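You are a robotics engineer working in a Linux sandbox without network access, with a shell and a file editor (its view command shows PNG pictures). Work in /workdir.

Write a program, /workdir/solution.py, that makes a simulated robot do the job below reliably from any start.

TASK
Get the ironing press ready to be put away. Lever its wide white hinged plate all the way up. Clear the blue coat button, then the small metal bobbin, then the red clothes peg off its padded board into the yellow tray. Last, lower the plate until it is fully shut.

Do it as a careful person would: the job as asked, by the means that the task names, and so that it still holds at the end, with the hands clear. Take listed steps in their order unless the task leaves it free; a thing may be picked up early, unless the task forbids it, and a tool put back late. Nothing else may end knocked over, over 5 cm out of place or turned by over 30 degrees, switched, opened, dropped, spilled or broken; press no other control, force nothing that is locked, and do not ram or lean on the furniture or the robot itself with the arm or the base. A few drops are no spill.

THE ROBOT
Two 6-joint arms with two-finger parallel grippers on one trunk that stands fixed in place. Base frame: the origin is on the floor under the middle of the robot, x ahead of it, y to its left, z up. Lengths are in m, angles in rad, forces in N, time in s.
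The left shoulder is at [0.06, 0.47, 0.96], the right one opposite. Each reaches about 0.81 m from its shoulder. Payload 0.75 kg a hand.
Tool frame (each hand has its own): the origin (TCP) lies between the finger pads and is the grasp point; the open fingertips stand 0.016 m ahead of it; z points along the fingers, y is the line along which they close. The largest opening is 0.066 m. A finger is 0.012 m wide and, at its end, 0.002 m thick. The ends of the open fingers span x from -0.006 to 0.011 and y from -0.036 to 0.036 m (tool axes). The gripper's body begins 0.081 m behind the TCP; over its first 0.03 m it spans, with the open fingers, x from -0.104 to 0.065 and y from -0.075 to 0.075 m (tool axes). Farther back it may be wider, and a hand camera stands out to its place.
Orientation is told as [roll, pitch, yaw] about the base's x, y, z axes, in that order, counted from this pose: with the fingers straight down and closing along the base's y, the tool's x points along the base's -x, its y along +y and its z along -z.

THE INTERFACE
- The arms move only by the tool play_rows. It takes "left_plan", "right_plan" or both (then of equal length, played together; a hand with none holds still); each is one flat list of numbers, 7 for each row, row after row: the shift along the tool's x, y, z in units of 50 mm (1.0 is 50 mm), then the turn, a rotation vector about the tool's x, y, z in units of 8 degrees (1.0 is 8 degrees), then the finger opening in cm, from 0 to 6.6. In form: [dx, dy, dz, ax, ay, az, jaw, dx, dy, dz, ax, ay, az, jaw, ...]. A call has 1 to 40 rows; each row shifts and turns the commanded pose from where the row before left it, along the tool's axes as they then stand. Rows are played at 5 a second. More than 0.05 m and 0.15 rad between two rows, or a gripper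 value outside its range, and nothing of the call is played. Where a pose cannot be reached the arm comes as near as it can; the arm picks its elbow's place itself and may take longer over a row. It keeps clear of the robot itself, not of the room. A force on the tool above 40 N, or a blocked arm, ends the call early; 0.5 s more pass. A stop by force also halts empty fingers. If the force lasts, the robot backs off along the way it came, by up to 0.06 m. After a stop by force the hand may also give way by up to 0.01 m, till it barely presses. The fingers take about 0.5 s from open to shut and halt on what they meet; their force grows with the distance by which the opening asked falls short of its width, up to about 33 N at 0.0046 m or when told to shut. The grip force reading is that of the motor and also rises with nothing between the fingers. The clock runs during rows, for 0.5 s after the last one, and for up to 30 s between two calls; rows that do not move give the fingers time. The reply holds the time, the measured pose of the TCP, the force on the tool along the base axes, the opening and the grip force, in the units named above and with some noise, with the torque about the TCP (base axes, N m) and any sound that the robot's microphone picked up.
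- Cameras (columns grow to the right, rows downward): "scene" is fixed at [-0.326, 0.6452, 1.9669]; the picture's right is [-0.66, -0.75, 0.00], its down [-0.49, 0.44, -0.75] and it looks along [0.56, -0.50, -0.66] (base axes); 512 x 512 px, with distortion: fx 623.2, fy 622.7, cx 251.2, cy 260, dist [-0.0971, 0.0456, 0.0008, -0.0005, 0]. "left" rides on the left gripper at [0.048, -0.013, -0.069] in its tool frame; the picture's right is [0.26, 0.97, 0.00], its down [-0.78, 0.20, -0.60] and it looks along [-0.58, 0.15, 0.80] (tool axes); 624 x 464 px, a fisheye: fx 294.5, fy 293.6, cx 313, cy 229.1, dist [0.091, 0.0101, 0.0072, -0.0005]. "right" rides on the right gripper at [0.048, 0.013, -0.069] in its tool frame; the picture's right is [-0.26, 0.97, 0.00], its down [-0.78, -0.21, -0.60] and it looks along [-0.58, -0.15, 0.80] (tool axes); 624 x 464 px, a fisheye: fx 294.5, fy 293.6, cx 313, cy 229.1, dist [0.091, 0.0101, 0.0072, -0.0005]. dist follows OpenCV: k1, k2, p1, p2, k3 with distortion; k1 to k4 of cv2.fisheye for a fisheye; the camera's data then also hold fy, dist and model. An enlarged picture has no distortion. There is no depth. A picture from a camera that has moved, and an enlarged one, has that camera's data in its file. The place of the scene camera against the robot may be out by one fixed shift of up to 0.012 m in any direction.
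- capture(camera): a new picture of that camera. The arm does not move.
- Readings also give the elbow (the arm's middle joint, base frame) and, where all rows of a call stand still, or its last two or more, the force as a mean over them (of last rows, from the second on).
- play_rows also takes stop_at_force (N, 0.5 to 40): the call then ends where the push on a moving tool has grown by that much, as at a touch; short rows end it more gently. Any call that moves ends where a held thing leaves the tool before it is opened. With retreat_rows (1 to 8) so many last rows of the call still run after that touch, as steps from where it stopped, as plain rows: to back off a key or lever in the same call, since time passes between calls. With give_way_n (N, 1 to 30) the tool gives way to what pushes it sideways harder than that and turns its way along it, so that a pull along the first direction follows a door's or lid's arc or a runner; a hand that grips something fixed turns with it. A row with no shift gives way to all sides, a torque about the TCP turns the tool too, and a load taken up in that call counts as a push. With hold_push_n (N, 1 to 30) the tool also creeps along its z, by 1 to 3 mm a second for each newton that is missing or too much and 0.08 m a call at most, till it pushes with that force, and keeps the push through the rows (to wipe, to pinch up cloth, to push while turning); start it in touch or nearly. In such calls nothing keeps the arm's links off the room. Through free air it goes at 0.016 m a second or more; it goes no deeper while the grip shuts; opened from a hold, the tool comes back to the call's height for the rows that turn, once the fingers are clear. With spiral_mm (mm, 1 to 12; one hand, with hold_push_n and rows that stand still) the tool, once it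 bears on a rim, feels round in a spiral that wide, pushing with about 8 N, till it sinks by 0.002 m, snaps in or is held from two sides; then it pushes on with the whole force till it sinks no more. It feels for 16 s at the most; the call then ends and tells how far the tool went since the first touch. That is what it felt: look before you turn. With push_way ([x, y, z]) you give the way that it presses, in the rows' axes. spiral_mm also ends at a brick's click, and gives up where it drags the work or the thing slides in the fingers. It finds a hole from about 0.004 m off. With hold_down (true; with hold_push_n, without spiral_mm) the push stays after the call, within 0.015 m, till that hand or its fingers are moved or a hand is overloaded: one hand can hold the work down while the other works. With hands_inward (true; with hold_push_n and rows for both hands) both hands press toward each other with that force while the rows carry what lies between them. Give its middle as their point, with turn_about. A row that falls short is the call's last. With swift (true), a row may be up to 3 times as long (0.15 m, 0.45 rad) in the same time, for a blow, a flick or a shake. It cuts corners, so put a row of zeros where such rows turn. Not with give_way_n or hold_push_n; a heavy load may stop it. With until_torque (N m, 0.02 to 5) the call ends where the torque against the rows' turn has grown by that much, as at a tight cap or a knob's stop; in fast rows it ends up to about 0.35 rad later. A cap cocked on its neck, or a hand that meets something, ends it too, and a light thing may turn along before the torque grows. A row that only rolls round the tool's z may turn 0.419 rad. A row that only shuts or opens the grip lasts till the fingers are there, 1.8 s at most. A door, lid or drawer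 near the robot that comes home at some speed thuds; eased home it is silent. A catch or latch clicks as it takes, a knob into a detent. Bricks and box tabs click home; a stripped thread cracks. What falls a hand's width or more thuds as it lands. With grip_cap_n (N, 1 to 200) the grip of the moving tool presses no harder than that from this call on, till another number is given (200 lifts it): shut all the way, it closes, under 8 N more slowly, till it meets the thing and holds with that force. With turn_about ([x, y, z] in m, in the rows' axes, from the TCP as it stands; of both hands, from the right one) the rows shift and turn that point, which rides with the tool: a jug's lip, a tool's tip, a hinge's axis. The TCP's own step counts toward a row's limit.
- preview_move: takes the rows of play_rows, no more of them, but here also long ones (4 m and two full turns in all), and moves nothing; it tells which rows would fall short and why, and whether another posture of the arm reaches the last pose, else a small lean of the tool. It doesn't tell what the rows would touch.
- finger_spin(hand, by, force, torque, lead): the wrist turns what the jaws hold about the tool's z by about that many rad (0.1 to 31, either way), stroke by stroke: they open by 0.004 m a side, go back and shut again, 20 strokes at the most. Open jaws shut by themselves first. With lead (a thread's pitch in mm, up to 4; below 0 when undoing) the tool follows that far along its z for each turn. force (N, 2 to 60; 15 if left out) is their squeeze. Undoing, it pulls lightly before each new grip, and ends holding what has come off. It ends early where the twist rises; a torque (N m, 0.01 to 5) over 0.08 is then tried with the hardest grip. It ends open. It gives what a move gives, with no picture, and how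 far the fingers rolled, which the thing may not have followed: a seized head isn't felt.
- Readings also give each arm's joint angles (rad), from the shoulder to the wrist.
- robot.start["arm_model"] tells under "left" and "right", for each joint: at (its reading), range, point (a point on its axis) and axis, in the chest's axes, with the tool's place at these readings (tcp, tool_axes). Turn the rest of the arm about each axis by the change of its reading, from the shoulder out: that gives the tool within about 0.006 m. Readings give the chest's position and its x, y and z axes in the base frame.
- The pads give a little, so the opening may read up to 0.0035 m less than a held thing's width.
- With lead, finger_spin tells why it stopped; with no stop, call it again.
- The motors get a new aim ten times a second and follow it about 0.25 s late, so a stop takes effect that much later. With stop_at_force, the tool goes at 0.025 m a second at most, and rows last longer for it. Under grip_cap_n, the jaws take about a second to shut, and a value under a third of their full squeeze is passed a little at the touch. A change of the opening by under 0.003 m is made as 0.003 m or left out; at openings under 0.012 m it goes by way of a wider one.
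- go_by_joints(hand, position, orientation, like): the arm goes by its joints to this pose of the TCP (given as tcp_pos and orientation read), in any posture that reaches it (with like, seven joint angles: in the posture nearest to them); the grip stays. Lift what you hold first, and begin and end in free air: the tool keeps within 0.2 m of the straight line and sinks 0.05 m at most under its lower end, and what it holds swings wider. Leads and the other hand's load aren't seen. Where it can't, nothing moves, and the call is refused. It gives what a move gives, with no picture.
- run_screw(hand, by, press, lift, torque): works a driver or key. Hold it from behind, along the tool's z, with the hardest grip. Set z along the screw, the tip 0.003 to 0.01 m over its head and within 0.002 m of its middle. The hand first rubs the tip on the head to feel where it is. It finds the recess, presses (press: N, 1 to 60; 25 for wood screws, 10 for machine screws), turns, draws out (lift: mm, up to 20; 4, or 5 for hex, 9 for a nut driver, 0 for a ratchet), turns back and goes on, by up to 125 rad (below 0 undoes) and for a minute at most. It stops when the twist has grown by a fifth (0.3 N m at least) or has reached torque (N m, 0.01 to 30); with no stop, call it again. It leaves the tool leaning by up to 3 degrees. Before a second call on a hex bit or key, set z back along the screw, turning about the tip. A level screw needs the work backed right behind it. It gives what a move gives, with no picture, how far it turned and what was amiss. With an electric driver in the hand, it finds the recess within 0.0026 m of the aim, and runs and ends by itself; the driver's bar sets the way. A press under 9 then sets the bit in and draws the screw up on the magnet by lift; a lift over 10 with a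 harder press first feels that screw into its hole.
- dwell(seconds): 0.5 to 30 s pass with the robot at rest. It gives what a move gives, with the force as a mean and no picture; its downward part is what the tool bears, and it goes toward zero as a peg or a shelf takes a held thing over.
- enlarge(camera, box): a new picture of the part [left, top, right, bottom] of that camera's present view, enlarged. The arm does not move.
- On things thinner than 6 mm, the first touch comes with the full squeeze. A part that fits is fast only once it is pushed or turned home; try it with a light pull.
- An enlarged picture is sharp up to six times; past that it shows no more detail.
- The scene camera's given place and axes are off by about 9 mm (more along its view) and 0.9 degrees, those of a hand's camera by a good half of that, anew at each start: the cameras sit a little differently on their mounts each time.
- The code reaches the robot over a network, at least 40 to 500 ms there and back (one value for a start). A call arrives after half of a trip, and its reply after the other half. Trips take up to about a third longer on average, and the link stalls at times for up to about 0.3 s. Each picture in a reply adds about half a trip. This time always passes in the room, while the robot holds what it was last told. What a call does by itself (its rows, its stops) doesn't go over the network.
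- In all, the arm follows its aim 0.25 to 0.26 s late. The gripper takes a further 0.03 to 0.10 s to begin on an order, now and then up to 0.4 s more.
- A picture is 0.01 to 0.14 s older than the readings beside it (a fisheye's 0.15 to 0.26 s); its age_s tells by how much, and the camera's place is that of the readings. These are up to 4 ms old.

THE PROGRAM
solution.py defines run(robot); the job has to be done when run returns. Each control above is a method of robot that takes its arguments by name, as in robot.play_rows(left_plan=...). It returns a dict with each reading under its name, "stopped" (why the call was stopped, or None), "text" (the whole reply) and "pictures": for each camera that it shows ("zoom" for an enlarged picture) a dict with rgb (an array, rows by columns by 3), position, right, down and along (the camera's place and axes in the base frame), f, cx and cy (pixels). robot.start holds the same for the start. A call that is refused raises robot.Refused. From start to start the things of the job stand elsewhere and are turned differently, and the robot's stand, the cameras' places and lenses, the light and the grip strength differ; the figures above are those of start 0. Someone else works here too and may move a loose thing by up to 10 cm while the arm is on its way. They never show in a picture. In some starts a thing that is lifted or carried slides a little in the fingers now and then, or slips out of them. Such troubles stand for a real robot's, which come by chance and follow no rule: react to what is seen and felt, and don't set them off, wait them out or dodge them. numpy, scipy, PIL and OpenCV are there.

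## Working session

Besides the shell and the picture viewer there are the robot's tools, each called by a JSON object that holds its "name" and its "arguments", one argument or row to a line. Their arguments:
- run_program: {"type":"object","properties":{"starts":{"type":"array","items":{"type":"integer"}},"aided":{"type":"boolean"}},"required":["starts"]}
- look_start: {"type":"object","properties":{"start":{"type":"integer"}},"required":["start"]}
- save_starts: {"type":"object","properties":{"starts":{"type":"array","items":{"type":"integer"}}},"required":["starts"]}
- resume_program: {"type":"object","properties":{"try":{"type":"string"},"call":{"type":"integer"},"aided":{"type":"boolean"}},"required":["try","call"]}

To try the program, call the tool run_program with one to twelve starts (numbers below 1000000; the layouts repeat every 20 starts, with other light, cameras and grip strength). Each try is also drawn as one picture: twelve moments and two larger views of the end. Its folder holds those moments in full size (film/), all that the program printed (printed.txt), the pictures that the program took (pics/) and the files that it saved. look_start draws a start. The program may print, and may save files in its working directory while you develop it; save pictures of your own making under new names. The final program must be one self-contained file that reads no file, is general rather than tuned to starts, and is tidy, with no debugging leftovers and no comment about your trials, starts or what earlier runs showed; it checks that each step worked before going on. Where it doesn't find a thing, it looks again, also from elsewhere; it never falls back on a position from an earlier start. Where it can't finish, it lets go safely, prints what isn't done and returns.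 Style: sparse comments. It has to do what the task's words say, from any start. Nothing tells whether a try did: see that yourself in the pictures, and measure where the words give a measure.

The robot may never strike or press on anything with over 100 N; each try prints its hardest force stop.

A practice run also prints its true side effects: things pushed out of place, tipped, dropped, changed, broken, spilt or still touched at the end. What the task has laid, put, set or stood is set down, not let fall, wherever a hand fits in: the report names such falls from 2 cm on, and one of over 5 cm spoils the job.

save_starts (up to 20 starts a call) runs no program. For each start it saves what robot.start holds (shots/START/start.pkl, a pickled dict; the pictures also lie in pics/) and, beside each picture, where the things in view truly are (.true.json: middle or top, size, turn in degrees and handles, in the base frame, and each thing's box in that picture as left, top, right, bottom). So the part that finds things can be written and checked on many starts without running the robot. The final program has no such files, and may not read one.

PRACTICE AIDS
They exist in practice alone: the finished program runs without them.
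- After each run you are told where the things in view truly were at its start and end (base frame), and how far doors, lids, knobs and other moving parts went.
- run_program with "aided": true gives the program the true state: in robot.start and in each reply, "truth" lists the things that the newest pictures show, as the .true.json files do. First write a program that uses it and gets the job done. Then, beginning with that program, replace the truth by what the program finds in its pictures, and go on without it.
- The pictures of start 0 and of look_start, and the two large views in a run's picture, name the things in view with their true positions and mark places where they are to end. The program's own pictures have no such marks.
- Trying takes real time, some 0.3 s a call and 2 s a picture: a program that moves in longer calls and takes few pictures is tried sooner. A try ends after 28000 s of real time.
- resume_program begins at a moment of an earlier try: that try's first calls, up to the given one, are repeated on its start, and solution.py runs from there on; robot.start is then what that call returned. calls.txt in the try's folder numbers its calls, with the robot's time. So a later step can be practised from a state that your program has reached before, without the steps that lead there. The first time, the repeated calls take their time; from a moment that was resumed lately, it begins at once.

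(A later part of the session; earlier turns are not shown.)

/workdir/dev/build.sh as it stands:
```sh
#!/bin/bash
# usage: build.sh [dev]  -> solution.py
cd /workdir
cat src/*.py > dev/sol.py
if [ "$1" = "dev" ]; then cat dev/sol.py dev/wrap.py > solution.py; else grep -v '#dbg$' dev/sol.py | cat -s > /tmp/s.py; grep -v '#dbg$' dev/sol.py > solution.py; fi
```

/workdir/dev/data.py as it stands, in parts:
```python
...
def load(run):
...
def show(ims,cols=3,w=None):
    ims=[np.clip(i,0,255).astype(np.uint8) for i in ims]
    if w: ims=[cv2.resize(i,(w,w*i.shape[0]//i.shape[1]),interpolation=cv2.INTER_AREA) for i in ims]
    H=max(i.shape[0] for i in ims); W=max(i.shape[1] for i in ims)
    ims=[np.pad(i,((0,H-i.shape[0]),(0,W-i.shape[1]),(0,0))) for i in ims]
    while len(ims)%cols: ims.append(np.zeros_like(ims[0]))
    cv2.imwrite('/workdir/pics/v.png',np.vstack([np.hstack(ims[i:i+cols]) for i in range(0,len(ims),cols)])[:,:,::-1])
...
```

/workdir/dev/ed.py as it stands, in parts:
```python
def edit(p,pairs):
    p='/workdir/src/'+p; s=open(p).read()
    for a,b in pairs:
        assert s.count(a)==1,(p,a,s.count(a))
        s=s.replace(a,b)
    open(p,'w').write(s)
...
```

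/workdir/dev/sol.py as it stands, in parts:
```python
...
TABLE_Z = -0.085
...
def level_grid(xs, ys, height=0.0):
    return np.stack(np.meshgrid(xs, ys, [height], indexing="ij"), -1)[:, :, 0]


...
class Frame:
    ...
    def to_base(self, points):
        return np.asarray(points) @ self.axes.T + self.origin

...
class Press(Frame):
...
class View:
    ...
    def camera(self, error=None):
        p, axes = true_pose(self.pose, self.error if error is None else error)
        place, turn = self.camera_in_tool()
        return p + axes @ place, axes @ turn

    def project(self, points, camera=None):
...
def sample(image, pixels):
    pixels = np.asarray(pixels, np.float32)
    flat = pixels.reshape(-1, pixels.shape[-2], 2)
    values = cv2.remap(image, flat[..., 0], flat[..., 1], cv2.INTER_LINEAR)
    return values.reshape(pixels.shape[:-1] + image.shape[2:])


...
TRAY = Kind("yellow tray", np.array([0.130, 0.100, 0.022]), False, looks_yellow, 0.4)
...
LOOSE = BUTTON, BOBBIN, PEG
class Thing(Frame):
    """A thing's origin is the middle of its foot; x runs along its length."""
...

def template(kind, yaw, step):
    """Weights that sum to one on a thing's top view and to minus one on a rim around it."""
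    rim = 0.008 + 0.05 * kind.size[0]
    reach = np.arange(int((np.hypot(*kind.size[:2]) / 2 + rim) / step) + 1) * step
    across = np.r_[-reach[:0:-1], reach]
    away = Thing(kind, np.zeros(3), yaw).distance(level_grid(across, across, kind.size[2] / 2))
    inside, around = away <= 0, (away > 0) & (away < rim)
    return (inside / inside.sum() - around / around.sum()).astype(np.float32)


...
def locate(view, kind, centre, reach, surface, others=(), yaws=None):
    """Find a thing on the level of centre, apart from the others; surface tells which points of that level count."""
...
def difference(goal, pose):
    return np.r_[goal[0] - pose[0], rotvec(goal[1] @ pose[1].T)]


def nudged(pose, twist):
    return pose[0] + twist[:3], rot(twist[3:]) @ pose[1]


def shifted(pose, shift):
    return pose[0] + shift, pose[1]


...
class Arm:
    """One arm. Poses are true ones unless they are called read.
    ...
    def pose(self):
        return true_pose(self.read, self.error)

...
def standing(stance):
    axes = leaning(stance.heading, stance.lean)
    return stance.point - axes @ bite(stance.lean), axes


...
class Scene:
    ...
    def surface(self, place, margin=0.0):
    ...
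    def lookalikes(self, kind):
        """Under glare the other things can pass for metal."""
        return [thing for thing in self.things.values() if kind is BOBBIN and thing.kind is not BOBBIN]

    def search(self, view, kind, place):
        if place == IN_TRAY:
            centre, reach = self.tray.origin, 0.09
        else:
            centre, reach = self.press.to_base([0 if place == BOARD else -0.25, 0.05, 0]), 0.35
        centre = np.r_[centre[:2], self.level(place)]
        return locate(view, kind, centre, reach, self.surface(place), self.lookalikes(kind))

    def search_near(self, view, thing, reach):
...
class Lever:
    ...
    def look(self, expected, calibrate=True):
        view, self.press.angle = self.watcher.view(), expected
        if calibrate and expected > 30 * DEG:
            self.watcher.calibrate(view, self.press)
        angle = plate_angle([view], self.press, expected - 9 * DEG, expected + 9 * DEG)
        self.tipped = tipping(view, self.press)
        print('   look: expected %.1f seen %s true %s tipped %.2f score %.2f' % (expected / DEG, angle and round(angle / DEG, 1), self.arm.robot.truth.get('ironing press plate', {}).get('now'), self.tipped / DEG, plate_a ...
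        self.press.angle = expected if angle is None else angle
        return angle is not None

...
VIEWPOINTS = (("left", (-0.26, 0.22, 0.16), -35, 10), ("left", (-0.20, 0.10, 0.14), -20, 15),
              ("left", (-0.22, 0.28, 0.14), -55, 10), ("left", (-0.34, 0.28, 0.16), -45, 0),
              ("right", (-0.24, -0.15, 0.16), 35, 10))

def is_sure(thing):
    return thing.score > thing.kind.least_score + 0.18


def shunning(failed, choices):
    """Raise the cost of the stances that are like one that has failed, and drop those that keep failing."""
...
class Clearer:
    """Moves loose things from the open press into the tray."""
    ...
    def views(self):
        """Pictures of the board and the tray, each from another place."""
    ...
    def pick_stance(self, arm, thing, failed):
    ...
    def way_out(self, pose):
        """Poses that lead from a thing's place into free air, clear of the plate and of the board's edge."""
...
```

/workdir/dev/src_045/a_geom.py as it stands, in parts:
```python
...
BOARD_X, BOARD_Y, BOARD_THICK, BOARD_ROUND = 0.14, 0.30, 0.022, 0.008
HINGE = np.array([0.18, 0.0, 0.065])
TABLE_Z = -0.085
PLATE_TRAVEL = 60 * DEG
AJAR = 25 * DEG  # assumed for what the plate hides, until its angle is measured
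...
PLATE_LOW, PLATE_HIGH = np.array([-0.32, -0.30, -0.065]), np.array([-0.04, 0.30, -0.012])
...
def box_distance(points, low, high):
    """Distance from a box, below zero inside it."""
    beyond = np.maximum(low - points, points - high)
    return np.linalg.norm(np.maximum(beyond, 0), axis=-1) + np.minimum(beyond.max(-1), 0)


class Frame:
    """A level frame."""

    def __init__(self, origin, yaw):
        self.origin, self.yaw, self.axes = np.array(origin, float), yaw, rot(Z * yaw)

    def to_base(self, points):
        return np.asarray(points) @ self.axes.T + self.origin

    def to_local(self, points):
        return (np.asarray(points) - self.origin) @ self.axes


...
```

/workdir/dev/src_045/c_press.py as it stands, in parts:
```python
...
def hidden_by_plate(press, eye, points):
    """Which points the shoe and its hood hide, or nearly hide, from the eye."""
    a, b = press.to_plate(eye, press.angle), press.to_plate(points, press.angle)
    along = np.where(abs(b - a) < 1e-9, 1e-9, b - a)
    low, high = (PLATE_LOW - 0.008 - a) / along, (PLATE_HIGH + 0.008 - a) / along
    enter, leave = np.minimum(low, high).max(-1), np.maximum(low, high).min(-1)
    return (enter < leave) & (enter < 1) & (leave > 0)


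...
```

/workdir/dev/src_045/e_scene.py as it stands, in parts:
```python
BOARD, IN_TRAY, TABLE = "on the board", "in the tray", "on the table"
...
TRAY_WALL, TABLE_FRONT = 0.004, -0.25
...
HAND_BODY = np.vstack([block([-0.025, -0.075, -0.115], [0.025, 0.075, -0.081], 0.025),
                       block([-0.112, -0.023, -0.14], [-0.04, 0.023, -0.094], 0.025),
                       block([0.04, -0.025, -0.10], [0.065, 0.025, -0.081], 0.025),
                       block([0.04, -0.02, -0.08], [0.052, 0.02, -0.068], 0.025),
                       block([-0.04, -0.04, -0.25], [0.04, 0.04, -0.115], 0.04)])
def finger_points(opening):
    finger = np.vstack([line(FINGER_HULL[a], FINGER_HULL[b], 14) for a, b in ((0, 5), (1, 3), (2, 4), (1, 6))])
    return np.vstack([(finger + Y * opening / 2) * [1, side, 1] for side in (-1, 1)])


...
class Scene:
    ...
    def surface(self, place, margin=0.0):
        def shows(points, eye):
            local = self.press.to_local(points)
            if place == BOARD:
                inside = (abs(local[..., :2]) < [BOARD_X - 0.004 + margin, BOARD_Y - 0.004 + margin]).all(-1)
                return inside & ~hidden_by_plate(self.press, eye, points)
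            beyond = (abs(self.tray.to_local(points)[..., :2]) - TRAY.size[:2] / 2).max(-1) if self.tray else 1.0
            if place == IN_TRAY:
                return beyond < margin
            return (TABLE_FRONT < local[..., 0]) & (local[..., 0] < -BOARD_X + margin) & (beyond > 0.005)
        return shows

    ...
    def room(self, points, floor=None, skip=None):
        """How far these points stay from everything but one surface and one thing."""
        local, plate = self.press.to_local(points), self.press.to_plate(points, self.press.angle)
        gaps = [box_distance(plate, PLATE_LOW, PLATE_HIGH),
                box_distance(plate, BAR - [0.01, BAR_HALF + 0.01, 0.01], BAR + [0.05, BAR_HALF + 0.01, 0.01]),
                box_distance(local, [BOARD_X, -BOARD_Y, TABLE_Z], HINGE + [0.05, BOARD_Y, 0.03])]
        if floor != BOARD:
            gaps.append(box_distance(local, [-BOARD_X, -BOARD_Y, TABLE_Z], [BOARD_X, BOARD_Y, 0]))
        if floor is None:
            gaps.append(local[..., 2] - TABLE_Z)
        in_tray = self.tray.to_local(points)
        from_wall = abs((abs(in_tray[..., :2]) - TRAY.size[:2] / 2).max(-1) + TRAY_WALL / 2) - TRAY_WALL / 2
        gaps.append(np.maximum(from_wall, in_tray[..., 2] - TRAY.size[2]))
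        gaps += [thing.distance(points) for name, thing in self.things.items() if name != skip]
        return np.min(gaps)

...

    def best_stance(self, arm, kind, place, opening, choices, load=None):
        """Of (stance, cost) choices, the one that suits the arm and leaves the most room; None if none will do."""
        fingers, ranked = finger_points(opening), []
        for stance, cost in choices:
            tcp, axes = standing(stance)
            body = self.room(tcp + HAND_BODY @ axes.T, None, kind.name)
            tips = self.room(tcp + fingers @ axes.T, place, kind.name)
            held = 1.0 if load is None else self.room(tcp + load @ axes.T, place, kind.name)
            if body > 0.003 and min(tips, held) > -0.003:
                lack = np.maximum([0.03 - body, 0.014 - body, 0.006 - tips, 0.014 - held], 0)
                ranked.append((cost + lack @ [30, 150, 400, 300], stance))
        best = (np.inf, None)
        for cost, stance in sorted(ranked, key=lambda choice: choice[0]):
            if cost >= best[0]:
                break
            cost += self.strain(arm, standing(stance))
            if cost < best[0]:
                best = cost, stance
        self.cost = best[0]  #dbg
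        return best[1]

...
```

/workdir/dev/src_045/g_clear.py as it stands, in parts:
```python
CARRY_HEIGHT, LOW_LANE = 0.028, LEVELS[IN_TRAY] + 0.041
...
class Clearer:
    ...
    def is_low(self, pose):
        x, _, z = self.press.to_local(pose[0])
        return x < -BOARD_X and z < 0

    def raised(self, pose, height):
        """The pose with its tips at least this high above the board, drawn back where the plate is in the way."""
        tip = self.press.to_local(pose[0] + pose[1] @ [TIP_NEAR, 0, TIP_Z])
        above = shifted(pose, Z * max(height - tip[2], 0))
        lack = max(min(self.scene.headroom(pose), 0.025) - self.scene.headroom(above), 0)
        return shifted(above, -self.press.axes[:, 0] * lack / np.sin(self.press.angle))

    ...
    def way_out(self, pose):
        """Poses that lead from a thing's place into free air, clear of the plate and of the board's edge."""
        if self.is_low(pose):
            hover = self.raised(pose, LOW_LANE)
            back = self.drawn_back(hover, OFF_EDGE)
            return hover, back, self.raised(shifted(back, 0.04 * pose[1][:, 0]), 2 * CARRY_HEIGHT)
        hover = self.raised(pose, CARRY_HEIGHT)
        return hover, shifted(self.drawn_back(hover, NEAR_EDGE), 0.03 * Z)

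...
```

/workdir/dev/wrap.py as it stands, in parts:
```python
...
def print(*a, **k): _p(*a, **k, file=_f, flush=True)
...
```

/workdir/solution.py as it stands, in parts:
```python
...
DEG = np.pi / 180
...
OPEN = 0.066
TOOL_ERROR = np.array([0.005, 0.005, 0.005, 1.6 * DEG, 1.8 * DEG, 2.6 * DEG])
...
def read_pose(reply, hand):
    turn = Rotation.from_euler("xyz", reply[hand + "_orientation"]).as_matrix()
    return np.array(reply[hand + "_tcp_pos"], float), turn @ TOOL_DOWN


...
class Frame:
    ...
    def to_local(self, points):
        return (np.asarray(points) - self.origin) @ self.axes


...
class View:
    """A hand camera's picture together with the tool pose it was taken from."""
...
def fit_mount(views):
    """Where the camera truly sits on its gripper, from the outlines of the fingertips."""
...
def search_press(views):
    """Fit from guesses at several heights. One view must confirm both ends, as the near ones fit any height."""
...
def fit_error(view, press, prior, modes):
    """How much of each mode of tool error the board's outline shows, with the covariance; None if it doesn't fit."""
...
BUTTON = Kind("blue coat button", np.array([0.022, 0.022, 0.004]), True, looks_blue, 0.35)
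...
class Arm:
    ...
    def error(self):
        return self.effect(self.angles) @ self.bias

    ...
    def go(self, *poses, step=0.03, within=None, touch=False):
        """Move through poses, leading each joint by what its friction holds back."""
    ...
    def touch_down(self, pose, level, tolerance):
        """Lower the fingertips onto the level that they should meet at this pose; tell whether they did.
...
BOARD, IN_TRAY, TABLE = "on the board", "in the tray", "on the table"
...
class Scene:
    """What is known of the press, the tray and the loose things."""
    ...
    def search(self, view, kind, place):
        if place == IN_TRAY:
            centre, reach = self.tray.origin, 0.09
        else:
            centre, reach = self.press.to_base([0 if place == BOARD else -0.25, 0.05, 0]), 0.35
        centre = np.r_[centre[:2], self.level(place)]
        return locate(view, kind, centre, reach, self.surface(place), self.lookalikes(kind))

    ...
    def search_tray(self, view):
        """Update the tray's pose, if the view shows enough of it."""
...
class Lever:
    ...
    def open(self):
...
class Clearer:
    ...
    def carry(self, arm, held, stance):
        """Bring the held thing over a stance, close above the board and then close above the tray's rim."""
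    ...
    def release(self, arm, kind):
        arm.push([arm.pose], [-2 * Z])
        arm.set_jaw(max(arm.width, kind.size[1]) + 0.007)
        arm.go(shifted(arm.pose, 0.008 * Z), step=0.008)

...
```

```bash
cd /workdir; bash dev/build.sh; cmp solution.py dev/solution_045.py && echo restored
grep -n "slipped\|^press" runs/047_start90/log.txt
cat > dev/t90.py <<'E'
from data import *
import json
from PIL import Image
start=pickle.load(open('/workdir/shots/90/start.pkl','rb'))
first={h:View(start['pictures'][h],read_pose(start,h),start[h+'_width'],np.zeros(6),np.zeros(6)) for h in('left','right')}
def mk(name,opening=OPEN):
    h=name.split('_')[1]; d='/workdir/runs/045_start90/pics/'+name
    pic=json.load(open(d+'.json')); pic['rgb']=np.array(Image.open(d+'.png').convert('RGB'))
    u,_,vt=np.linalg.svd(np.array([pic[k] for k in('right','down','along')]).T); axes=u@vt@first[h].seat[1].T
    return View(pic,(np.array(pic['position'])-axes@first[h].seat[0],axes),opening,np.zeros(6),np.zeros(6))
sv=[mk('002_left'),mk('005_right')]; mounts={}
for h,v in zip(('left','right'),sv): mounts[h]=v.mount=fit_mount([first[h],v])
press=search_press(sv); press.angle=60*DEG; print(press.origin*1000,press.yaw/DEG)
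V={}
for n in ('107_left','110_left','116_left','118_left','120_left','123_left','126_right'):
    v=mk(n); h=n.split('_')[1]; v.mount=mounts[h]; v.error=sv[h=='right'].error.copy()
    fit_error(v,press,v.error.copy(),np.diag(TOOL_ERROR)); V[n]=v
pickle.dump((V,press),open('/workdir/dev/v90.pkl','wb'))
scene=Scene(press)
for n,v in V.items():
    scene.search_tray(v)
    for least in (0.35,0.0):
        t=scene.search(v,BUTTON._replace(least_score=least),TABLE)
        print(n,least,t and (press.to_local(t.origin)*1000,round(float(t.score),2)))
E
cd dev; python t90.py 2>&1 | grep -v guess
```

```text
restored
6:press [561.2  24.7 886.3] 0.9 25.1 [-7.4  4.7 11.2]
145:press 2 held 2.5 true 2.0 F [-7  0  7] w 0.014 1.65 bz 0.806
146:press 2 held 1.2 true 0.7 F [-7 -1  7] w 0.0137 1.65 bz 0.806
147:press 2 held 0.5 true -0.0 F [-10  -5  12] w 0.0137 1.66 bz 0.806
148:press 2 held 0.4 true -0.0 F [-15 -14  16] w 0.0137 1.66 bz 0.806
149:press 5 held 0.4 true -0.0 F [-17 -18  18] w 0.0133 1.66 bz 0.806
[560.4  24.8 884.8] 1.0378218237563428
      tray [-178.8  194.5  -85. ] -88.5 deg score 0.91 seen 1.00
107_left 0.35 None
107_left 0.0 (array([-204. ,   34.2,  -85. ]), 0.26)
      tray [-168.   208.3  -85. ] 90.0 deg score 0.44 seen 0.69
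110_left 0.35 (array([-176.2,   24.9,  -85. ]), 0.9)
110_left 0.0 (array([-176.2,   24.9,  -85. ]), 0.9)
      tray [-169.9  201.3  -85. ] -88.0 deg score 0.94 seen 1.00
116_left 0.35 None
116_left 0.0 (array([-179.7,   25. ,  -85. ]), 0.27)
      tray [-167.5  208.3  -85. ] 90.0 deg score 0.43 seen 0.67
118_left 0.35 None
118_left 0.0 (array([-258.8, -185.4,  -85. ]), 0.14)
      tray [-169.9  200.8  -85. ] 90.0 deg score 0.93 seen 1.00
120_left 0.35 None
120_left 0.0 (array([-208.3,   88.5,  -85. ]), 0.27)
      tray [-187.9  176.6  -85. ] 90.0 deg score 0.92 seen 1.00
123_left 0.35 None
123_left 0.0 (array([-158.8,  309.9,  -85. ]), 0.26)
126_right 0.35 None
126_right 0.0 (array([-168. ,   -6.7,  -85. ]), 0.27)
```

```bash
cd /workdir
cat > dev/t91.py <<'E'
from data import *
for f in sorted(glob.glob('/workdir/runs/047_start90/rec*.pkl'))[::-1]:
    n,kw,r=pickle.load(open(f,'rb'))
    t=[t for t in r.get('truth',[]) if 'heat dial' in t['name']]
    if t: print(t[0]); print([t for t in r['truth'] if t['name']=='ironing press plate']); break
V,press=pickle.load(open('/workdir/dev/v90.pkl','rb'))
ims=[]
for n in('116_left','123_left','126_right','120_left'):
    v=V[n]; ys=np.arange(-0.33,0.33,0.0007); xs=np.arange(-0.2,-0.06,0.0007)[::-1]
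    g=press.to_base(level_grid(xs,-ys,TABLE_Z)); im=np.ascontiguousarray(np.clip(sample(v.rgb,v.project(g))*1.2,0,255).astype(np.uint8))
    for x in(-0.14,-0.12,-0.10,-0.08):
        r=int(np.argmin(abs(xs-x))); im[r,::6]=(255,0,255); cv2.putText(im,'%d'%(x*1000),(2,r),0,0.4,(255,0,0),1)
    ims.append(im); print(n,press.to_local(v.camera()[0])*1000)
show(ims,1)
E
cd dev; python t91.py
```

```text
{'name': 'ironing press heat dial', 'centre': [0.477, 0.14, 0.834], 'handles': [[0.471, 0.14, 0.834]], 'moves': 'turns', 'axis': [1.0, 0.0, 0.0], 'pivot': [0.49, 0.14, 0.834], 'now': 0.0, 'shut_open': [0.0, 180.0]}
[{'name': 'ironing press plate', 'centre': [0.586, 0.01, 0.921], 'handles': [[0.395, 0.01, 0.918]], 'moves': 'turns', 'axis': [0.0, 1.0, 0.0], 'pivot': [0.76, 0.01, 0.95], 'now': -0.0, 'shut_open': [0.0, 60.0]}]
116_left [-278.3  237.4  220.4]
123_left [-359.7  304.   219.7]
126_right [-293.8 -175.1  214.5]
120_left [-225.5  311.1  201.7]
```

View /workdir/pics/v.png

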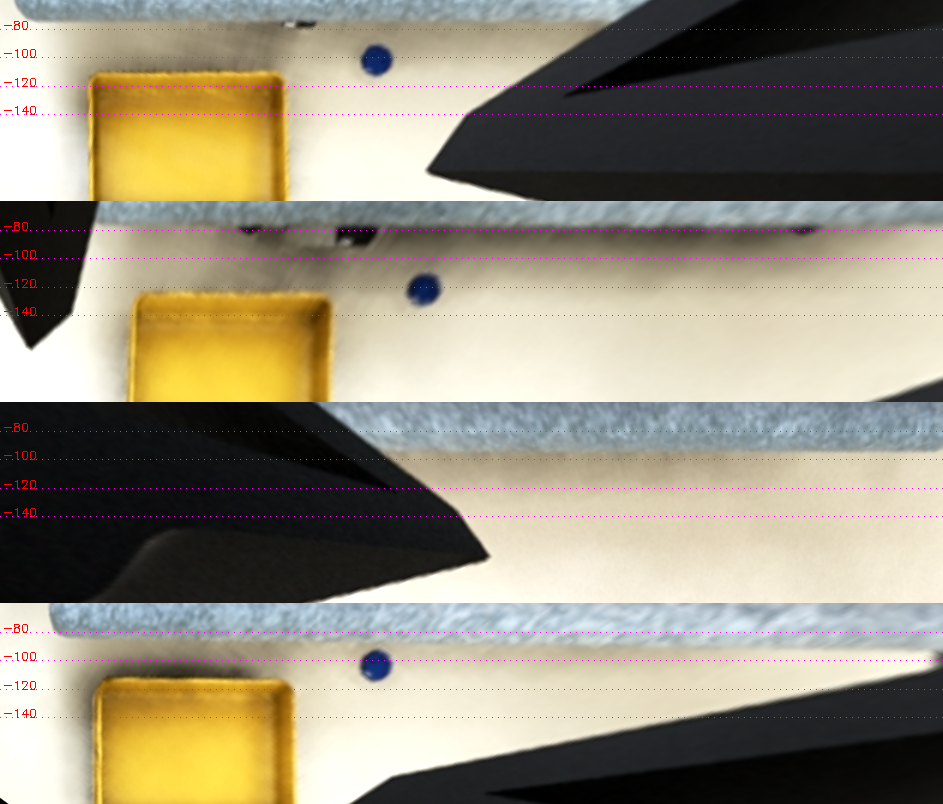

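```bash
cd /workdir; grep -n "  tray \[" runs/047_start90/log.txt runs/044_start*/log.txt | awk -F: '{print $1": "$3}' | cut -c1-110 | head -14; cat dev/ed.py; cat dev/t63.py | head -50
cat > /tmp/e.py <<'E'
import sys; sys.path.insert(0,'/workdir/dev')
from ed import edit
edit('/workdir/src/a_geom.py',[
("TABLE_Z = -0.085\n","TABLE_Z, BASE_FRONT, DIAL_FRONT = -0.085, -0.09, -0.11\nBOARD_LOW, BOARD_HIGH = np.array([-BOARD_X, -BOARD_Y, -BOARD_THICK]), np.array([BOARD_X, BOARD_Y, 0.0])\n"),
("class Frame:\n",'''def crosses_box(a, b, low, high):
    """Which of the straight ways from a to b pass through a box."""
    along = np.where(abs(b - a) < 1e-9, 1e-9, b - a)
    low, high = (low - a) / along, (high - a) / along
    enter, leave = np.minimum(low, high).max(-1), np.maximum(low, high).min(-1)
    return (enter < leave) & (enter < 1) & (leave > 0)


class Frame:
''')])
edit('/workdir/src/c_press.py',[
('''    along = np.where(abs(b - a) < 1e-9, 1e-9, b - a)
    low, high = (PLATE_LOW - 0.008 - a) / along, (PLATE_HIGH + 0.008 - a) / along
    enter, leave = np.minimum(low, high).max(-1), np.maximum(low, high).min(-1)
    return (enter < leave) & (enter < 1) & (leave > 0)
''','''    return crosses_box(a, b, PLATE_LOW - 0.008, PLATE_HIGH + 0.008)
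''')])
edit('/workdir/src/e_scene.py',[
('''            return (TABLE_FRONT < local[..., 0]) & (local[..., 0] < -BOARD_X + margin) & (beyond > 0.005)
''','''            inside = (TABLE_FRONT < local[..., 0]) & (local[..., 0] < BASE_FRONT + margin) & (beyond > 0.005)
            return inside & ~crosses_box(self.press.to_local(eye), local, BOARD_LOW - 0.002, BOARD_HIGH)
'''),
('''        if floor != BOARD:
            gaps.append(box_distance(local, [-BOARD_X, -BOARD_Y, TABLE_Z], [BOARD_X, BOARD_Y, 0]))
''','''        if floor != BOARD:
            front = DIAL_FRONT if floor == TABLE else -BOARD_X
            gaps.append(box_distance(local, [front, -BOARD_Y, TABLE_Z], BOARD_HIGH))
        if floor == TABLE:
            gaps.append(box_distance(local, BOARD_LOW, BOARD_HIGH) - 0.008)
'''),
('''    def best_stance(self''','''    def edge_room(self, pose):
        """How far the fingers and the hand stay from the board, when they reach down before it."""
        points = pose[0] + np.vstack([finger_points(OPEN), HAND_BODY]) @ pose[1].T
        return box_distance(self.press.to_local(points), BOARD_LOW, BOARD_HIGH).min()

    def best_stance(self''')])
edit('/workdir/src/g_clear.py',[
("        return x < -BOARD_X and z < 0\n","        return z < (0 if x < -BOARD_X else -BOARD_THICK)\n"),
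('''            hover = self.raised(pose, LOW_LANE)
''','''            hover = self.raised(pose, LOW_LANE)
            while self.scene.edge_room(hover) < min(self.scene.edge_room(pose), 0.008):
                hover = shifted(hover, -0.005 * self.press.axes[:, 0])
''')])
E
cp -r src dev/src_before_048; python /tmp/e.py; diff -r src dev/src_045 | wc -l
```

```text
runs/047_start90/log.txt:       tray [-189.5  198.8  -85. ] -89.2 deg score 0.94 seen 1.00
runs/047_start90/log.txt:       tray [-192.9  202.4  -85. ] -90.0 deg score 0.87 seen 1.00
runs/047_start90/log.txt:       tray [-193.   201.9  -85. ] -89.1 deg score 0.87 seen 1.00
runs/047_start90/log.txt:       tray [-198.1  208.5  -85. ] -89.0 deg score 0.78 seen 1.00
runs/047_start90/log.txt:       tray [-199.4  207.2  -85. ] -89.0 deg score 0.79 seen 1.00
runs/047_start90/log.txt:       tray [-201.6  207.3  -85. ] -88.7 deg score 0.68 seen 1.00
runs/047_start90/log.txt:       tray [-201.6  207.3  -85. ] -89.0 deg score 0.67 seen 1.00
runs/047_start90/log.txt:       tray [-201.6  207.3  -85. ] -88.8 deg score 0.68 seen 1.00
runs/044_start33/log.txt:       tray [-188.8  199.7  -85. ] -88.7 deg score 0.96 seen 1.00
runs/044_start33/log.txt:       tray [-188.8  201.4  -85. ] -89.0 deg score 0.91 seen 1.00
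runs/044_start33/log.txt:       tray [-188.8  201.4  -85. ] 90.0 deg score 0.89 seen 1.00
runs/044_start33/log.txt:       tray [-188.8  201.9  -85. ] 90.0 deg score 0.88 seen 1.00
runs/044_start33/log.txt:       tray [-188.8  201.4  -85. ] -88.5 deg score 0.86 seen 1.00
runs/044_start33/log.txt:       tray [-188.8  201.9  -85. ] -88.8 deg score 0.85 seen 1.00
def edit(p,pairs):
    p='/workdir/src/'+p; s=open(p).read()
    for a,b in pairs:
        assert s.count(a)==1,(p,a,s.count(a))
        s=s.replace(a,b)
    open(p,'w').write(s)
def between(p,a,b,new):
    p='/workdir/src/'+p; s=open(p).read(); i=s.index(a); j=s.index(b,i) if b else len(s)
    open(p,'w').write(s[:i]+new+s[j:])
from data import *
import sol, sys
from multiprocessing import Pool
sol.print=lambda *a,**k:None
start=pickle.load(open('/workdir/runs/026_start50/rec000.pkl','rb'))[2]
class R: pass
R.start=start
def f(seed):
    rng=np.random.default_rng(seed); px,py=rng.choice([.53,.58]),rng.choice([-.09,-.04,.01])
    press=Press([px,py,.885],0.0,60*DEG); arms=[Arm(R,'left'),Arm(R,'right')]; c=Clearer(arms,press); s=c.scene
    s.tray=Thing(TRAY,press.to_base([rng.uniform(-.215,-.19),rng.uniform(.13,.3),TABLE_Z]),np.pi/2)
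    home=[(-.06,.02),(-.07,.1),(-.085,.19)]; out=[]
    for j in range(3): s.things[LOOSE[j].name]=Thing(LOOSE[j],press.to_base([*home[j],0]),np.pi/2)
    for k in range(3):
        t=s.things[LOOSE[k].name]; moved=rng.random()<.5
        while moved:
            a,d=rng.uniform(0,2*np.pi),rng.uniform(.05,.1); p=np.array(home[k])+d*np.array([np.cos(a),np.sin(a)])
            t=Thing(LOOSE[k],press.to_base([*p,0]),np.pi/2+rng.uniform(-.5,.5))
            if p[0]>-.125 and p[1]<.27 and all(o.distance(t.outline()).min()>.005 for n,o in s.things.items() if n!=t.kind.name): break
        s.things[t.kind.name]=t
        for arm in arms:
            st=c.pick_stance(arm,t,[])
            if st: break
        if not st: break
        s.things.pop(t.kind.name); down=c.set_down_stance(arm,t.kind,st,IN_TRAY,[])
        if not down: break
        arm.read=c.raised(standing(st),CARRY_HEIGHT); q=arm.angles=arm.joints.solve(arm.read,np.array([-arm.heading_to(t.origin),.4,1.5,0,1.,0]))[0]
        way=[]; arm.go=lambda *p,**k: way.extend(p)
        if len(sys.argv)>2:
            st0,hv=c.clear_above(arm),c.raised(standing(down),CARRY_HEIGHT); way=[st0,c.before_plate(st0),hv,c.raised(hv,-.053)]
        else: c.carry(arm,st,down)
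        load=Thing(t.kind,np.zeros(3),0.0).outline()@leaning(0,st.lean)+bite(st.lean); fing=finger_points(t.kind.size[1])
        last=arm.read; rb=rf=rl=fore=9; wr=9; jump=0; miss=0; spare=9; rows=0; high=0
        for p in way:
            tw=difference(p,last); n=int(max(np.linalg.norm(tw[:3])/.02,np.linalg.norm(tw[3:])/.07))+1; rows+=n
            for i in range(n):
                last=nudged(last,tw/n); q2,m=arm.joints.solve(last,q); jump=max(jump,abs(q2-q).max()); q=q2; miss=max(miss,m); wr=min(wr,q[4]); spare=min(spare,abs(q[:,None]-arm.joints.range).min())
                rb=min(rb,s.room(last[0]+HAND_BODY@last[1].T)); rf=min(rf,s.room(last[0]+fing@last[1].T)); rl=min(rl,s.room(last[0]+load@last[1].T)); fore=min(fore,s.room(line(*arm.joints.chain(q)[1][[2,4]],6)))
                tip=last[0]+last[1]@bite(st.lean); high+=(abs(s.tray.to_local(tip)[:2])<[.07,.055]).all() and press.to_local(tip)[2]>-.031
        out.append((k,moved,px,py,arm.hand,round(st.heading/DEG),round(st.lean/DEG),round(down.heading/DEG),round(down.lean/DEG),rb*1000,rf*1000,rl*1000,fore*1000,wr,jump,miss*1000,spare,rows,high))
        s.things[t.kind.name]=Thing(t.kind,down.point,down.heading)
    return out
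with Pool(2) as P: res=sum(P.map(f,range(int(sys.argv[1]))),[])
np.set_printoptions(precision=2)
print('body fingers load forearm wrist jump miss spare rows high')
for k in range(3):
    a=np.array([x[9:] for x in res if x[0]==k]); print(LOOSE[k].name,len(a)); print(np.percentile(a,[0,5,50,95,100],axis=0))
for x in res:
    if x[9]<6 or x[10]<8 or x[11]<8 or x[13]<.1 or x[14]>.3 or x[15]>1: print(x[:9],np.array(x[9:]))
0Traceback (most recent call last):
  File "/tmp/e.py", line 3, in <module>
    edit('/workdir/src/a_geom.py',[
    ~~~~^^^^^^^^^^^^^^^^^^^^^^^^^^^
    ("TABLE_Z = -0.085\n","TABLE_Z, BASE_FRONT, DIAL_FRONT = -0.085, -0.09, -0.11\nBOARD_LOW, BOARD_HIGH = np.array([-BOARD_X, -BOARD_Y, -BOARD_THICK]), np.array([BOARD_X, BOARD_Y, 0.0])\n"),
    ^^^^^^^^^^^^^^^^^^^^^^^^^^^^^^^^^^^^^^^^^^^^^^^^^^^^^^^^^^^^^^^^^^^^^^^^^^^^^^^^^^^^^^^^^^^^^^^^^^^^^^^^^^^^^^^^^^^^^^^^^^^^^^^^^^^^^^^^^^^^^^^^^^^^^^^^^^^^^^^^^^^^^^^^^^^^^^^^^^^^^^^^^^^
    ...<8 lines>...
    class Frame:
    ^^^^^^^^^^^^
    ''')])
    ^^^^^^
  File "/workdir/dev/ed.py", line 2, in edit
    p='/workdir/src/'+p; s=open(p).read()
                           ~~~~^^^
FileNotFoundError: [Errno 2] No such file or directory: '/workdir/src//workdir/src/a_geom.py'
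```

```bash
cd /workdir; sed -i "s#edit('/workdir/src/#edit('#; s/BOARD_LOW - 0.002/BOARD_LOW - 0.005/" /tmp/e.py; python /tmp/e.py; diff -r src dev/src_045 | wc -l
cat > dev/t92.py <<'E'
from data import *
import sol
from replay import views
from multiprocessing import Pool
sol.print=lambda *a,**k:None
def f(run):
    try: V,press,o=views(run)
    except Exception as e: return [(run,'ERR',repr(e)[:60])]
    out=[]; s=Scene(press); n=0
    for k,v in V.items():
        if not isinstance(k,int) or k not in o['views'] or v.opening<0.06: continue
        loc=press.to_local(v.pose[0])
        if not any(np.linalg.norm(loc-np.array(p[1]))<0.03 for p in VIEWPOINTS): continue
        s.search_tray(v); n+=1
        for kind in LOOSE:
            r=[]
            for front in(-0.14,-0.09):
                sol.BASE_FRONT=front; t=s.search(v,kind._replace(least_score=0.1),TABLE); r.append(t)
            if r[1] and r[1].score>kind.least_score-0.03: out.append((run,k,kind.name,[t and (press.to_local(t.origin)[:2]*1000,round(float(t.score),2)) for t in r]))
    return out+[(run,'views',n)]
runs=[r.split('/')[-1] for p in('047*','044*','033*','029*','022*') for r in sorted(glob.glob('/workdir/runs/'+p))]
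with Pool(2) as P:
    for o in P.imap(f,runs):
        for x in o: print(*x,flush=True)
E
cd dev; nproc; timeout 560 python t92.py
```

```text
50
2
047_start90 68 metal bobbin [(array([-154.5,  116.8]), 0.38), (array([-120.6,  156.6]), 0.42)]
047_start90 98 metal bobbin [(array([-156.1,  123.8]), 0.34), (array([-122.2,  167.1]), 0.46)]
047_start90 100 metal bobbin [(array([-156.1,  123.8]), 0.32), (array([-124.2,  265.1]), 0.46)]
047_start90 views 8
044_start33 views 9
044_start67 views 11
044_start78 43 metal bobbin [(array([-156.3, -300.4]), 0.36), (array([-119.7,  164.4]), 0.46)]
044_start78 79 metal bobbin [(array([-157.4,  275.5]), 0.29), (array([-117.8,  169.6]), 0.45)]
044_start78 103 metal bobbin [(array([-165.1, -300.2]), 0.56), (array([-165.1, -300.2]), 0.56)]
044_start78 views 10
044_start81 views 8
044_start87 views 9
033_start57 43 metal bobbin [(array([-155.2,  276.7]), 0.38), (array([-119.4,  167.8]), 0.43)]
033_start57 76 metal bobbin [(array([-156.9,  281.9]), 0.27), (array([-119.4,  176.6]), 0.45)]
033_start57 78 metal bobbin [(array([-174.7,   51.1]), 0.28), (array([-119.4,  174.8]), 0.45)]
033_start57 100 metal bobbin [(array([-176.5,   45.8]), 0.28), (array([-119.3,  181.8]), 0.44)]
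033_start57 124 metal bobbin [(array([-176.5,   45.8]), 0.27), (array([-119.3,  180.1]), 0.43)]
033_start57 126 metal bobbin [(array([-176.6,   42.3]), 0.27), (array([-117.6,  181.8]), 0.44)]
033_start57 128 metal bobbin [(array([-176.6,   42.3]), 0.27), (array([-117.6,  181.8]), 0.44)]
033_start57 views 8
033_start58 95 metal bobbin [(array([-199.3,   48.7]), 0.27), (array([-121. ,  165.7]), 0.45)]
033_start58 116 metal bobbin [(array([-202.6,   55.8]), 0.26), (array([-120.9,  167.5]), 0.43)]
033_start58 118 metal bobbin [(array([-202.7,   50.5]), 0.26), (array([-120.9,  167.5]), 0.44)]
033_start58 120 metal bobbin [(array([-199.2,   50.4]), 0.27), (array([-120.9,  169.2]), 0.43)]
033_start58 views 8
033_start65 81 metal bobbin [(array([-151.3,  224.2]), 0.31), (array([-141.6,  255.9]), 0.43)]
033_start65 144 metal bobbin [(array([-151.4,  227.7]), 0.3), (array([-139.9,  254.2]), 0.43)]
033_start65 views 10
029_start45 views 11
029_start47 views 8
029_start48 80 metal bobbin [(array([-156.2,  249.8]), 0.41), (array([-122.1,   12. ]), 0.43)]
029_start48 116 metal bobbin [(array([-156.2,  248.1]), 0.4), (array([-120.4,   31.2]), 0.42)]
029_start48 145 metal bobbin [(array([-156.2,  248.1]), 0.42), (array([-120.4,   29.5]), 0.42)]
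029_start48 views 8
029_start50 108 metal bobbin [(array([-153.6,  125.1]), 0.35), (array([-120.2,  172.2]), 0.42)]
029_start50 110 metal bobbin [(array([-153.6,  126.8]), 0.33), (array([-120.2,  172.2]), 0.43)]
029_start50 136 metal bobbin [(array([-155.3,  130.3]), 0.36), (array([-120.1,  263.2]), 0.45)]
029_start50 138 metal bobbin [(array([-155.3,  132.1]), 0.39), (array([-120.2,  175.7]), 0.45)]
029_start50 140 metal bobbin [(array([-155.3,  130.3]), 0.39), (array([-120.2,  174. ]), 0.44)]
029_start50 views 9
022_start24 views 8
022_start26 views 8
022_start29 views 9
022_start32 73 metal bobbin [(array([-157.5,  275.9]), 0.28), (array([-120.6,  169.1]), 0.44)]
022_start32 75 metal bobbin [(array([-155.8,  277.6]), 0.37), (array([-120.6,  167.4]), 0.45)]
022_start32 97 metal bobbin [(array([-155.8,  275.9]), 0.3), (array([-122.4,  167.4]), 0.47)]
022_start32 99 metal bobbin [(array([-155.7,  274.1]), 0.3), (array([-122.4,  167.4]), 0.46)]
022_start32 124 metal bobbin [(array([-155.8,  275.9]), 0.28), (array([-122.4,  172.6]), 0.44)]
022_start32 views 8
022_start33 views 0
022_start36 views 8
```

```bash
cd /workdir; cat > /tmp/e2.py <<'E'
import sys; sys.path.insert(0,'/workdir/dev')
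from ed import edit
edit('g_clear.py',[('''def is_sure(thing):
    return thing.score > thing.kind.least_score + 0.18


''','')])
edit('c_things.py',[('''def template(kind''','''def is_sure(thing):
    return thing.score > thing.kind.least_score + 0.18


def template(kind''')])
edit('e_scene.py',[('''    def search(self, view, kind, place):
''','''    def search(self, view, kind, place):
        """Under the board's edge, where shadows can pass for a thing, only a sure match counts."""
'''),('''        return locate(view, kind, centre, reach, self.surface(place), self.lookalikes(kind))
''','''        thing = locate(view, kind, centre, reach, self.surface(place), self.lookalikes(kind))
        shaded = thing and place == TABLE and self.press.to_local(thing.origin)[0] > -BOARD_X - 0.01
        return None if shaded and not is_sure(thing) else thing
''')])
E
python /tmp/e2.py
cat > dev/t93.py <<'E'
from data import *
import sol
sol.print=lambda *a,**k:None
V,press=pickle.load(open('/workdir/dev/v90.pkl','rb')); s=Scene(press)
for n,v in V.items():
    s.search_tray(v); t=s.search(v,BUTTON,TABLE); print(n,t and (press.to_local(t.origin)*1000,round(float(t.score),2)))
start=pickle.load(open('/workdir/shots/90/start.pkl','rb'))
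class R: pass
R.start=start
for px,py,ty in((.58,.01,.2),(.53,-.09,.2),(.53,.01,.24),(.58,-.09,.18)):
    press=Press([px,py,.885],0.0,60*DEG); arms=[Arm(R,'left'),Arm(R,'right')]; c=Clearer(arms,press); s=c.scene
    s.tray=Thing(TRAY,press.to_base([-.19,ty,TABLE_Z]),np.pi/2); print(px,py,ty)
    for y in(-0.04,0.03,0.063,0.10):
        row=[]
        for x in(-0.16,-0.14,-0.13,-0.121,-0.114):
            t=Thing(BUTTON,press.to_base([x,y,TABLE_Z]),0.); s.things={BUTTON.name:t}
            for arm in arms:
                st=c.pick_stance(arm,t,[])
                if st: break
            if not st: row.append('none'.ljust(28)); continue
            p=standing(st); way=c.way_out(p); m=9
            for a,b in zip((shifted(p,.007*Z),)+way,way):
                for f in np.linspace(0,1,8): m=min(m,s.edge_room(nudged(a,f*difference(b,a))))
            row.append(('%s h%.0f l%.0f room %.0f/%.0f b%.0f'%(arm.hand[0],st.heading/DEG,st.lean/DEG,s.edge_room(p)*1000,m*1000,(p[0]-way[0][0])[0]*1000)).ljust(28))
        print('  y',y,*row)
E
cd dev; python t93.py
```

```text
107_left None
110_left (array([-176.2,   24.9,  -85. ]), 0.9)
116_left None
118_left None
120_left None
123_left (array([-123.5,   34.5,  -85. ]), 0.75)
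126_right None
0.58 0.01 0.2
  y -0.04 l h-9 l28 room 14/9 b0       l h-8 l48 room 15/9 b15      l h-7 l52 room 10/7 b25      r h3 l52 room 6/3 b30        none                        
  y 0.03 l h-5 l24 room 13/11 b0      l h-4 l44 room 14/10 b15     l h-3 l52 room 13/10 b25     l h-2 l52 room 6/3 b30       none                        
  y 0.063 l h-3 l24 room 14/12 b0      l h-1 l44 room 15/11 b15     l h-1 l52 room 14/8 b20      l h0 l52 room 7/4 b30        none                        
  y 0.1 l h30 l44 room 15/11 b10     l h17 l48 room 9/6 b20       l h17 l52 room 4/1 b25       l h3 l52 room 6/3 b30        none                        
0.53 -0.09 0.2
  y -0.04 l h-33 l40 room 10/6 b10     l h-16 l52 room 13/9 b20     l h-15 l52 room 5/2 b25      r h-1 l52 room 7/3 b30       none                        
  y 0.03 l h-15 l32 room 14/12 b5     l h2 l44 room 14/11 b15      l h3 l52 room 13/10 b25      l h3 l52 room 5/2 b30        none                        
  y 0.063 l h2 l24 room 15/13 b0       l h4 l44 room 13/10 b15      l h4 l52 room 12/9 b25       l h5 l52 room 4/1 b30        none                        
  y 0.1 l h34 l40 room 9/4 b15       l h21 l48 room 6/3 b20       l h6 l48 room 7/3 b25        none                         none                        
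0.53 0.01 0.24
  y -0.04 l h2 l24 room 15/13 b0       l h3 l44 room 14/10 b15      l h4 l52 room 12/9 b25       l h5 l52 room 4/1 b30        none                        
  y 0.03 l h-9 l28 room 14/9 b0       l h-7 l48 room 15/9 b15      l h-7 l52 room 11/7 b25      r h-4 l52 room 5/2 b30       none                        
  y 0.063 l h-7 l28 room 16/11 b0      l h-5 l44 room 12/9 b15      l h-4 l52 room 12/9 b25      l h-4 l52 room 5/2 b30       none                        
  y 0.1 l h-4 l24 room 14/11 b0      l h-2 l44 room 14/11 b15     l h-2 l52 room 14/10 b25     l h-1 l52 room 7/3 b30       none                        
0.58 -0.09 0.18
  y -0.04 l h-29 l48 room 19/12 b10    l h-28 l52 room 6/3 b25      r h-4 l52 room 12/9 b25      r h-5 l52 room 4/2 b30       none                        
  y 0.03 l h-11 l32 room 17/9 b0      l h-9 l48 room 14/11 b20     l h-9 l52 room 9/6 b25       r h1 l52 room 7/3 b30        none                        
  y 0.063 l h-9 l28 room 14/10 b0      l h7 l48 room 15/9 b15       l h8 l52 room 10/6 b25       r h3 l52 room 5/3 b30        none                        
  y 0.1 l h-7 l24 room 12/10 b0      l h10 l40 room 6/4 b15       l h10 l48 room 5/2 b25       none                         none                        
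```

```bash
cd /workdir; cat > dev/inject2.py <<'E'


# dev only: the robot first lays the button under the board's overhang, so that the recovery can be tested
_deliver, _done = Clearer.deliver, []
def deliver(s, arm, kind, held):
    if _done: return _deliver(s, arm, kind, held)
    _done.append(1); rng = np.random.default_rng(int(abs(s.press.origin[0]) * 1e9) % 100000)
    s.scene.things.pop(kind.name, None)
    arm.go(shifted(arm.pose, 0.006 * Z), s.way_out(standing(held))[0], step=0.012)
    for _ in range(30):
        spot = s.press.to_base([rng.uniform(-0.135, -0.122), rng.uniform(0.0, 0.09), TABLE_Z])
        stance = s.pick_stance(arm, Thing(kind, spot, 0.0), [])
        if stance: break
    print('INJECT under', s.press.to_local(spot) * 1000, stance.heading / DEG, stance.lean / DEG)
    s.carry(arm, held, stance)
    print('INJECT landed', arm.touch_down(standing(stance), spot[2], 0.02), arm.force)
    s.release(arm, kind)
    return False
Clearer.deliver = deliver
E
bash dev/build.sh dev; cat dev/inject2.py >> solution.py; python dev/smoke.py 047_start90 2>&1 | tail -3
```

```text
reached 183 of 184 calls 183 | Done: the button, the bobbin and the peg are in the tray, and the press is shut.
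```

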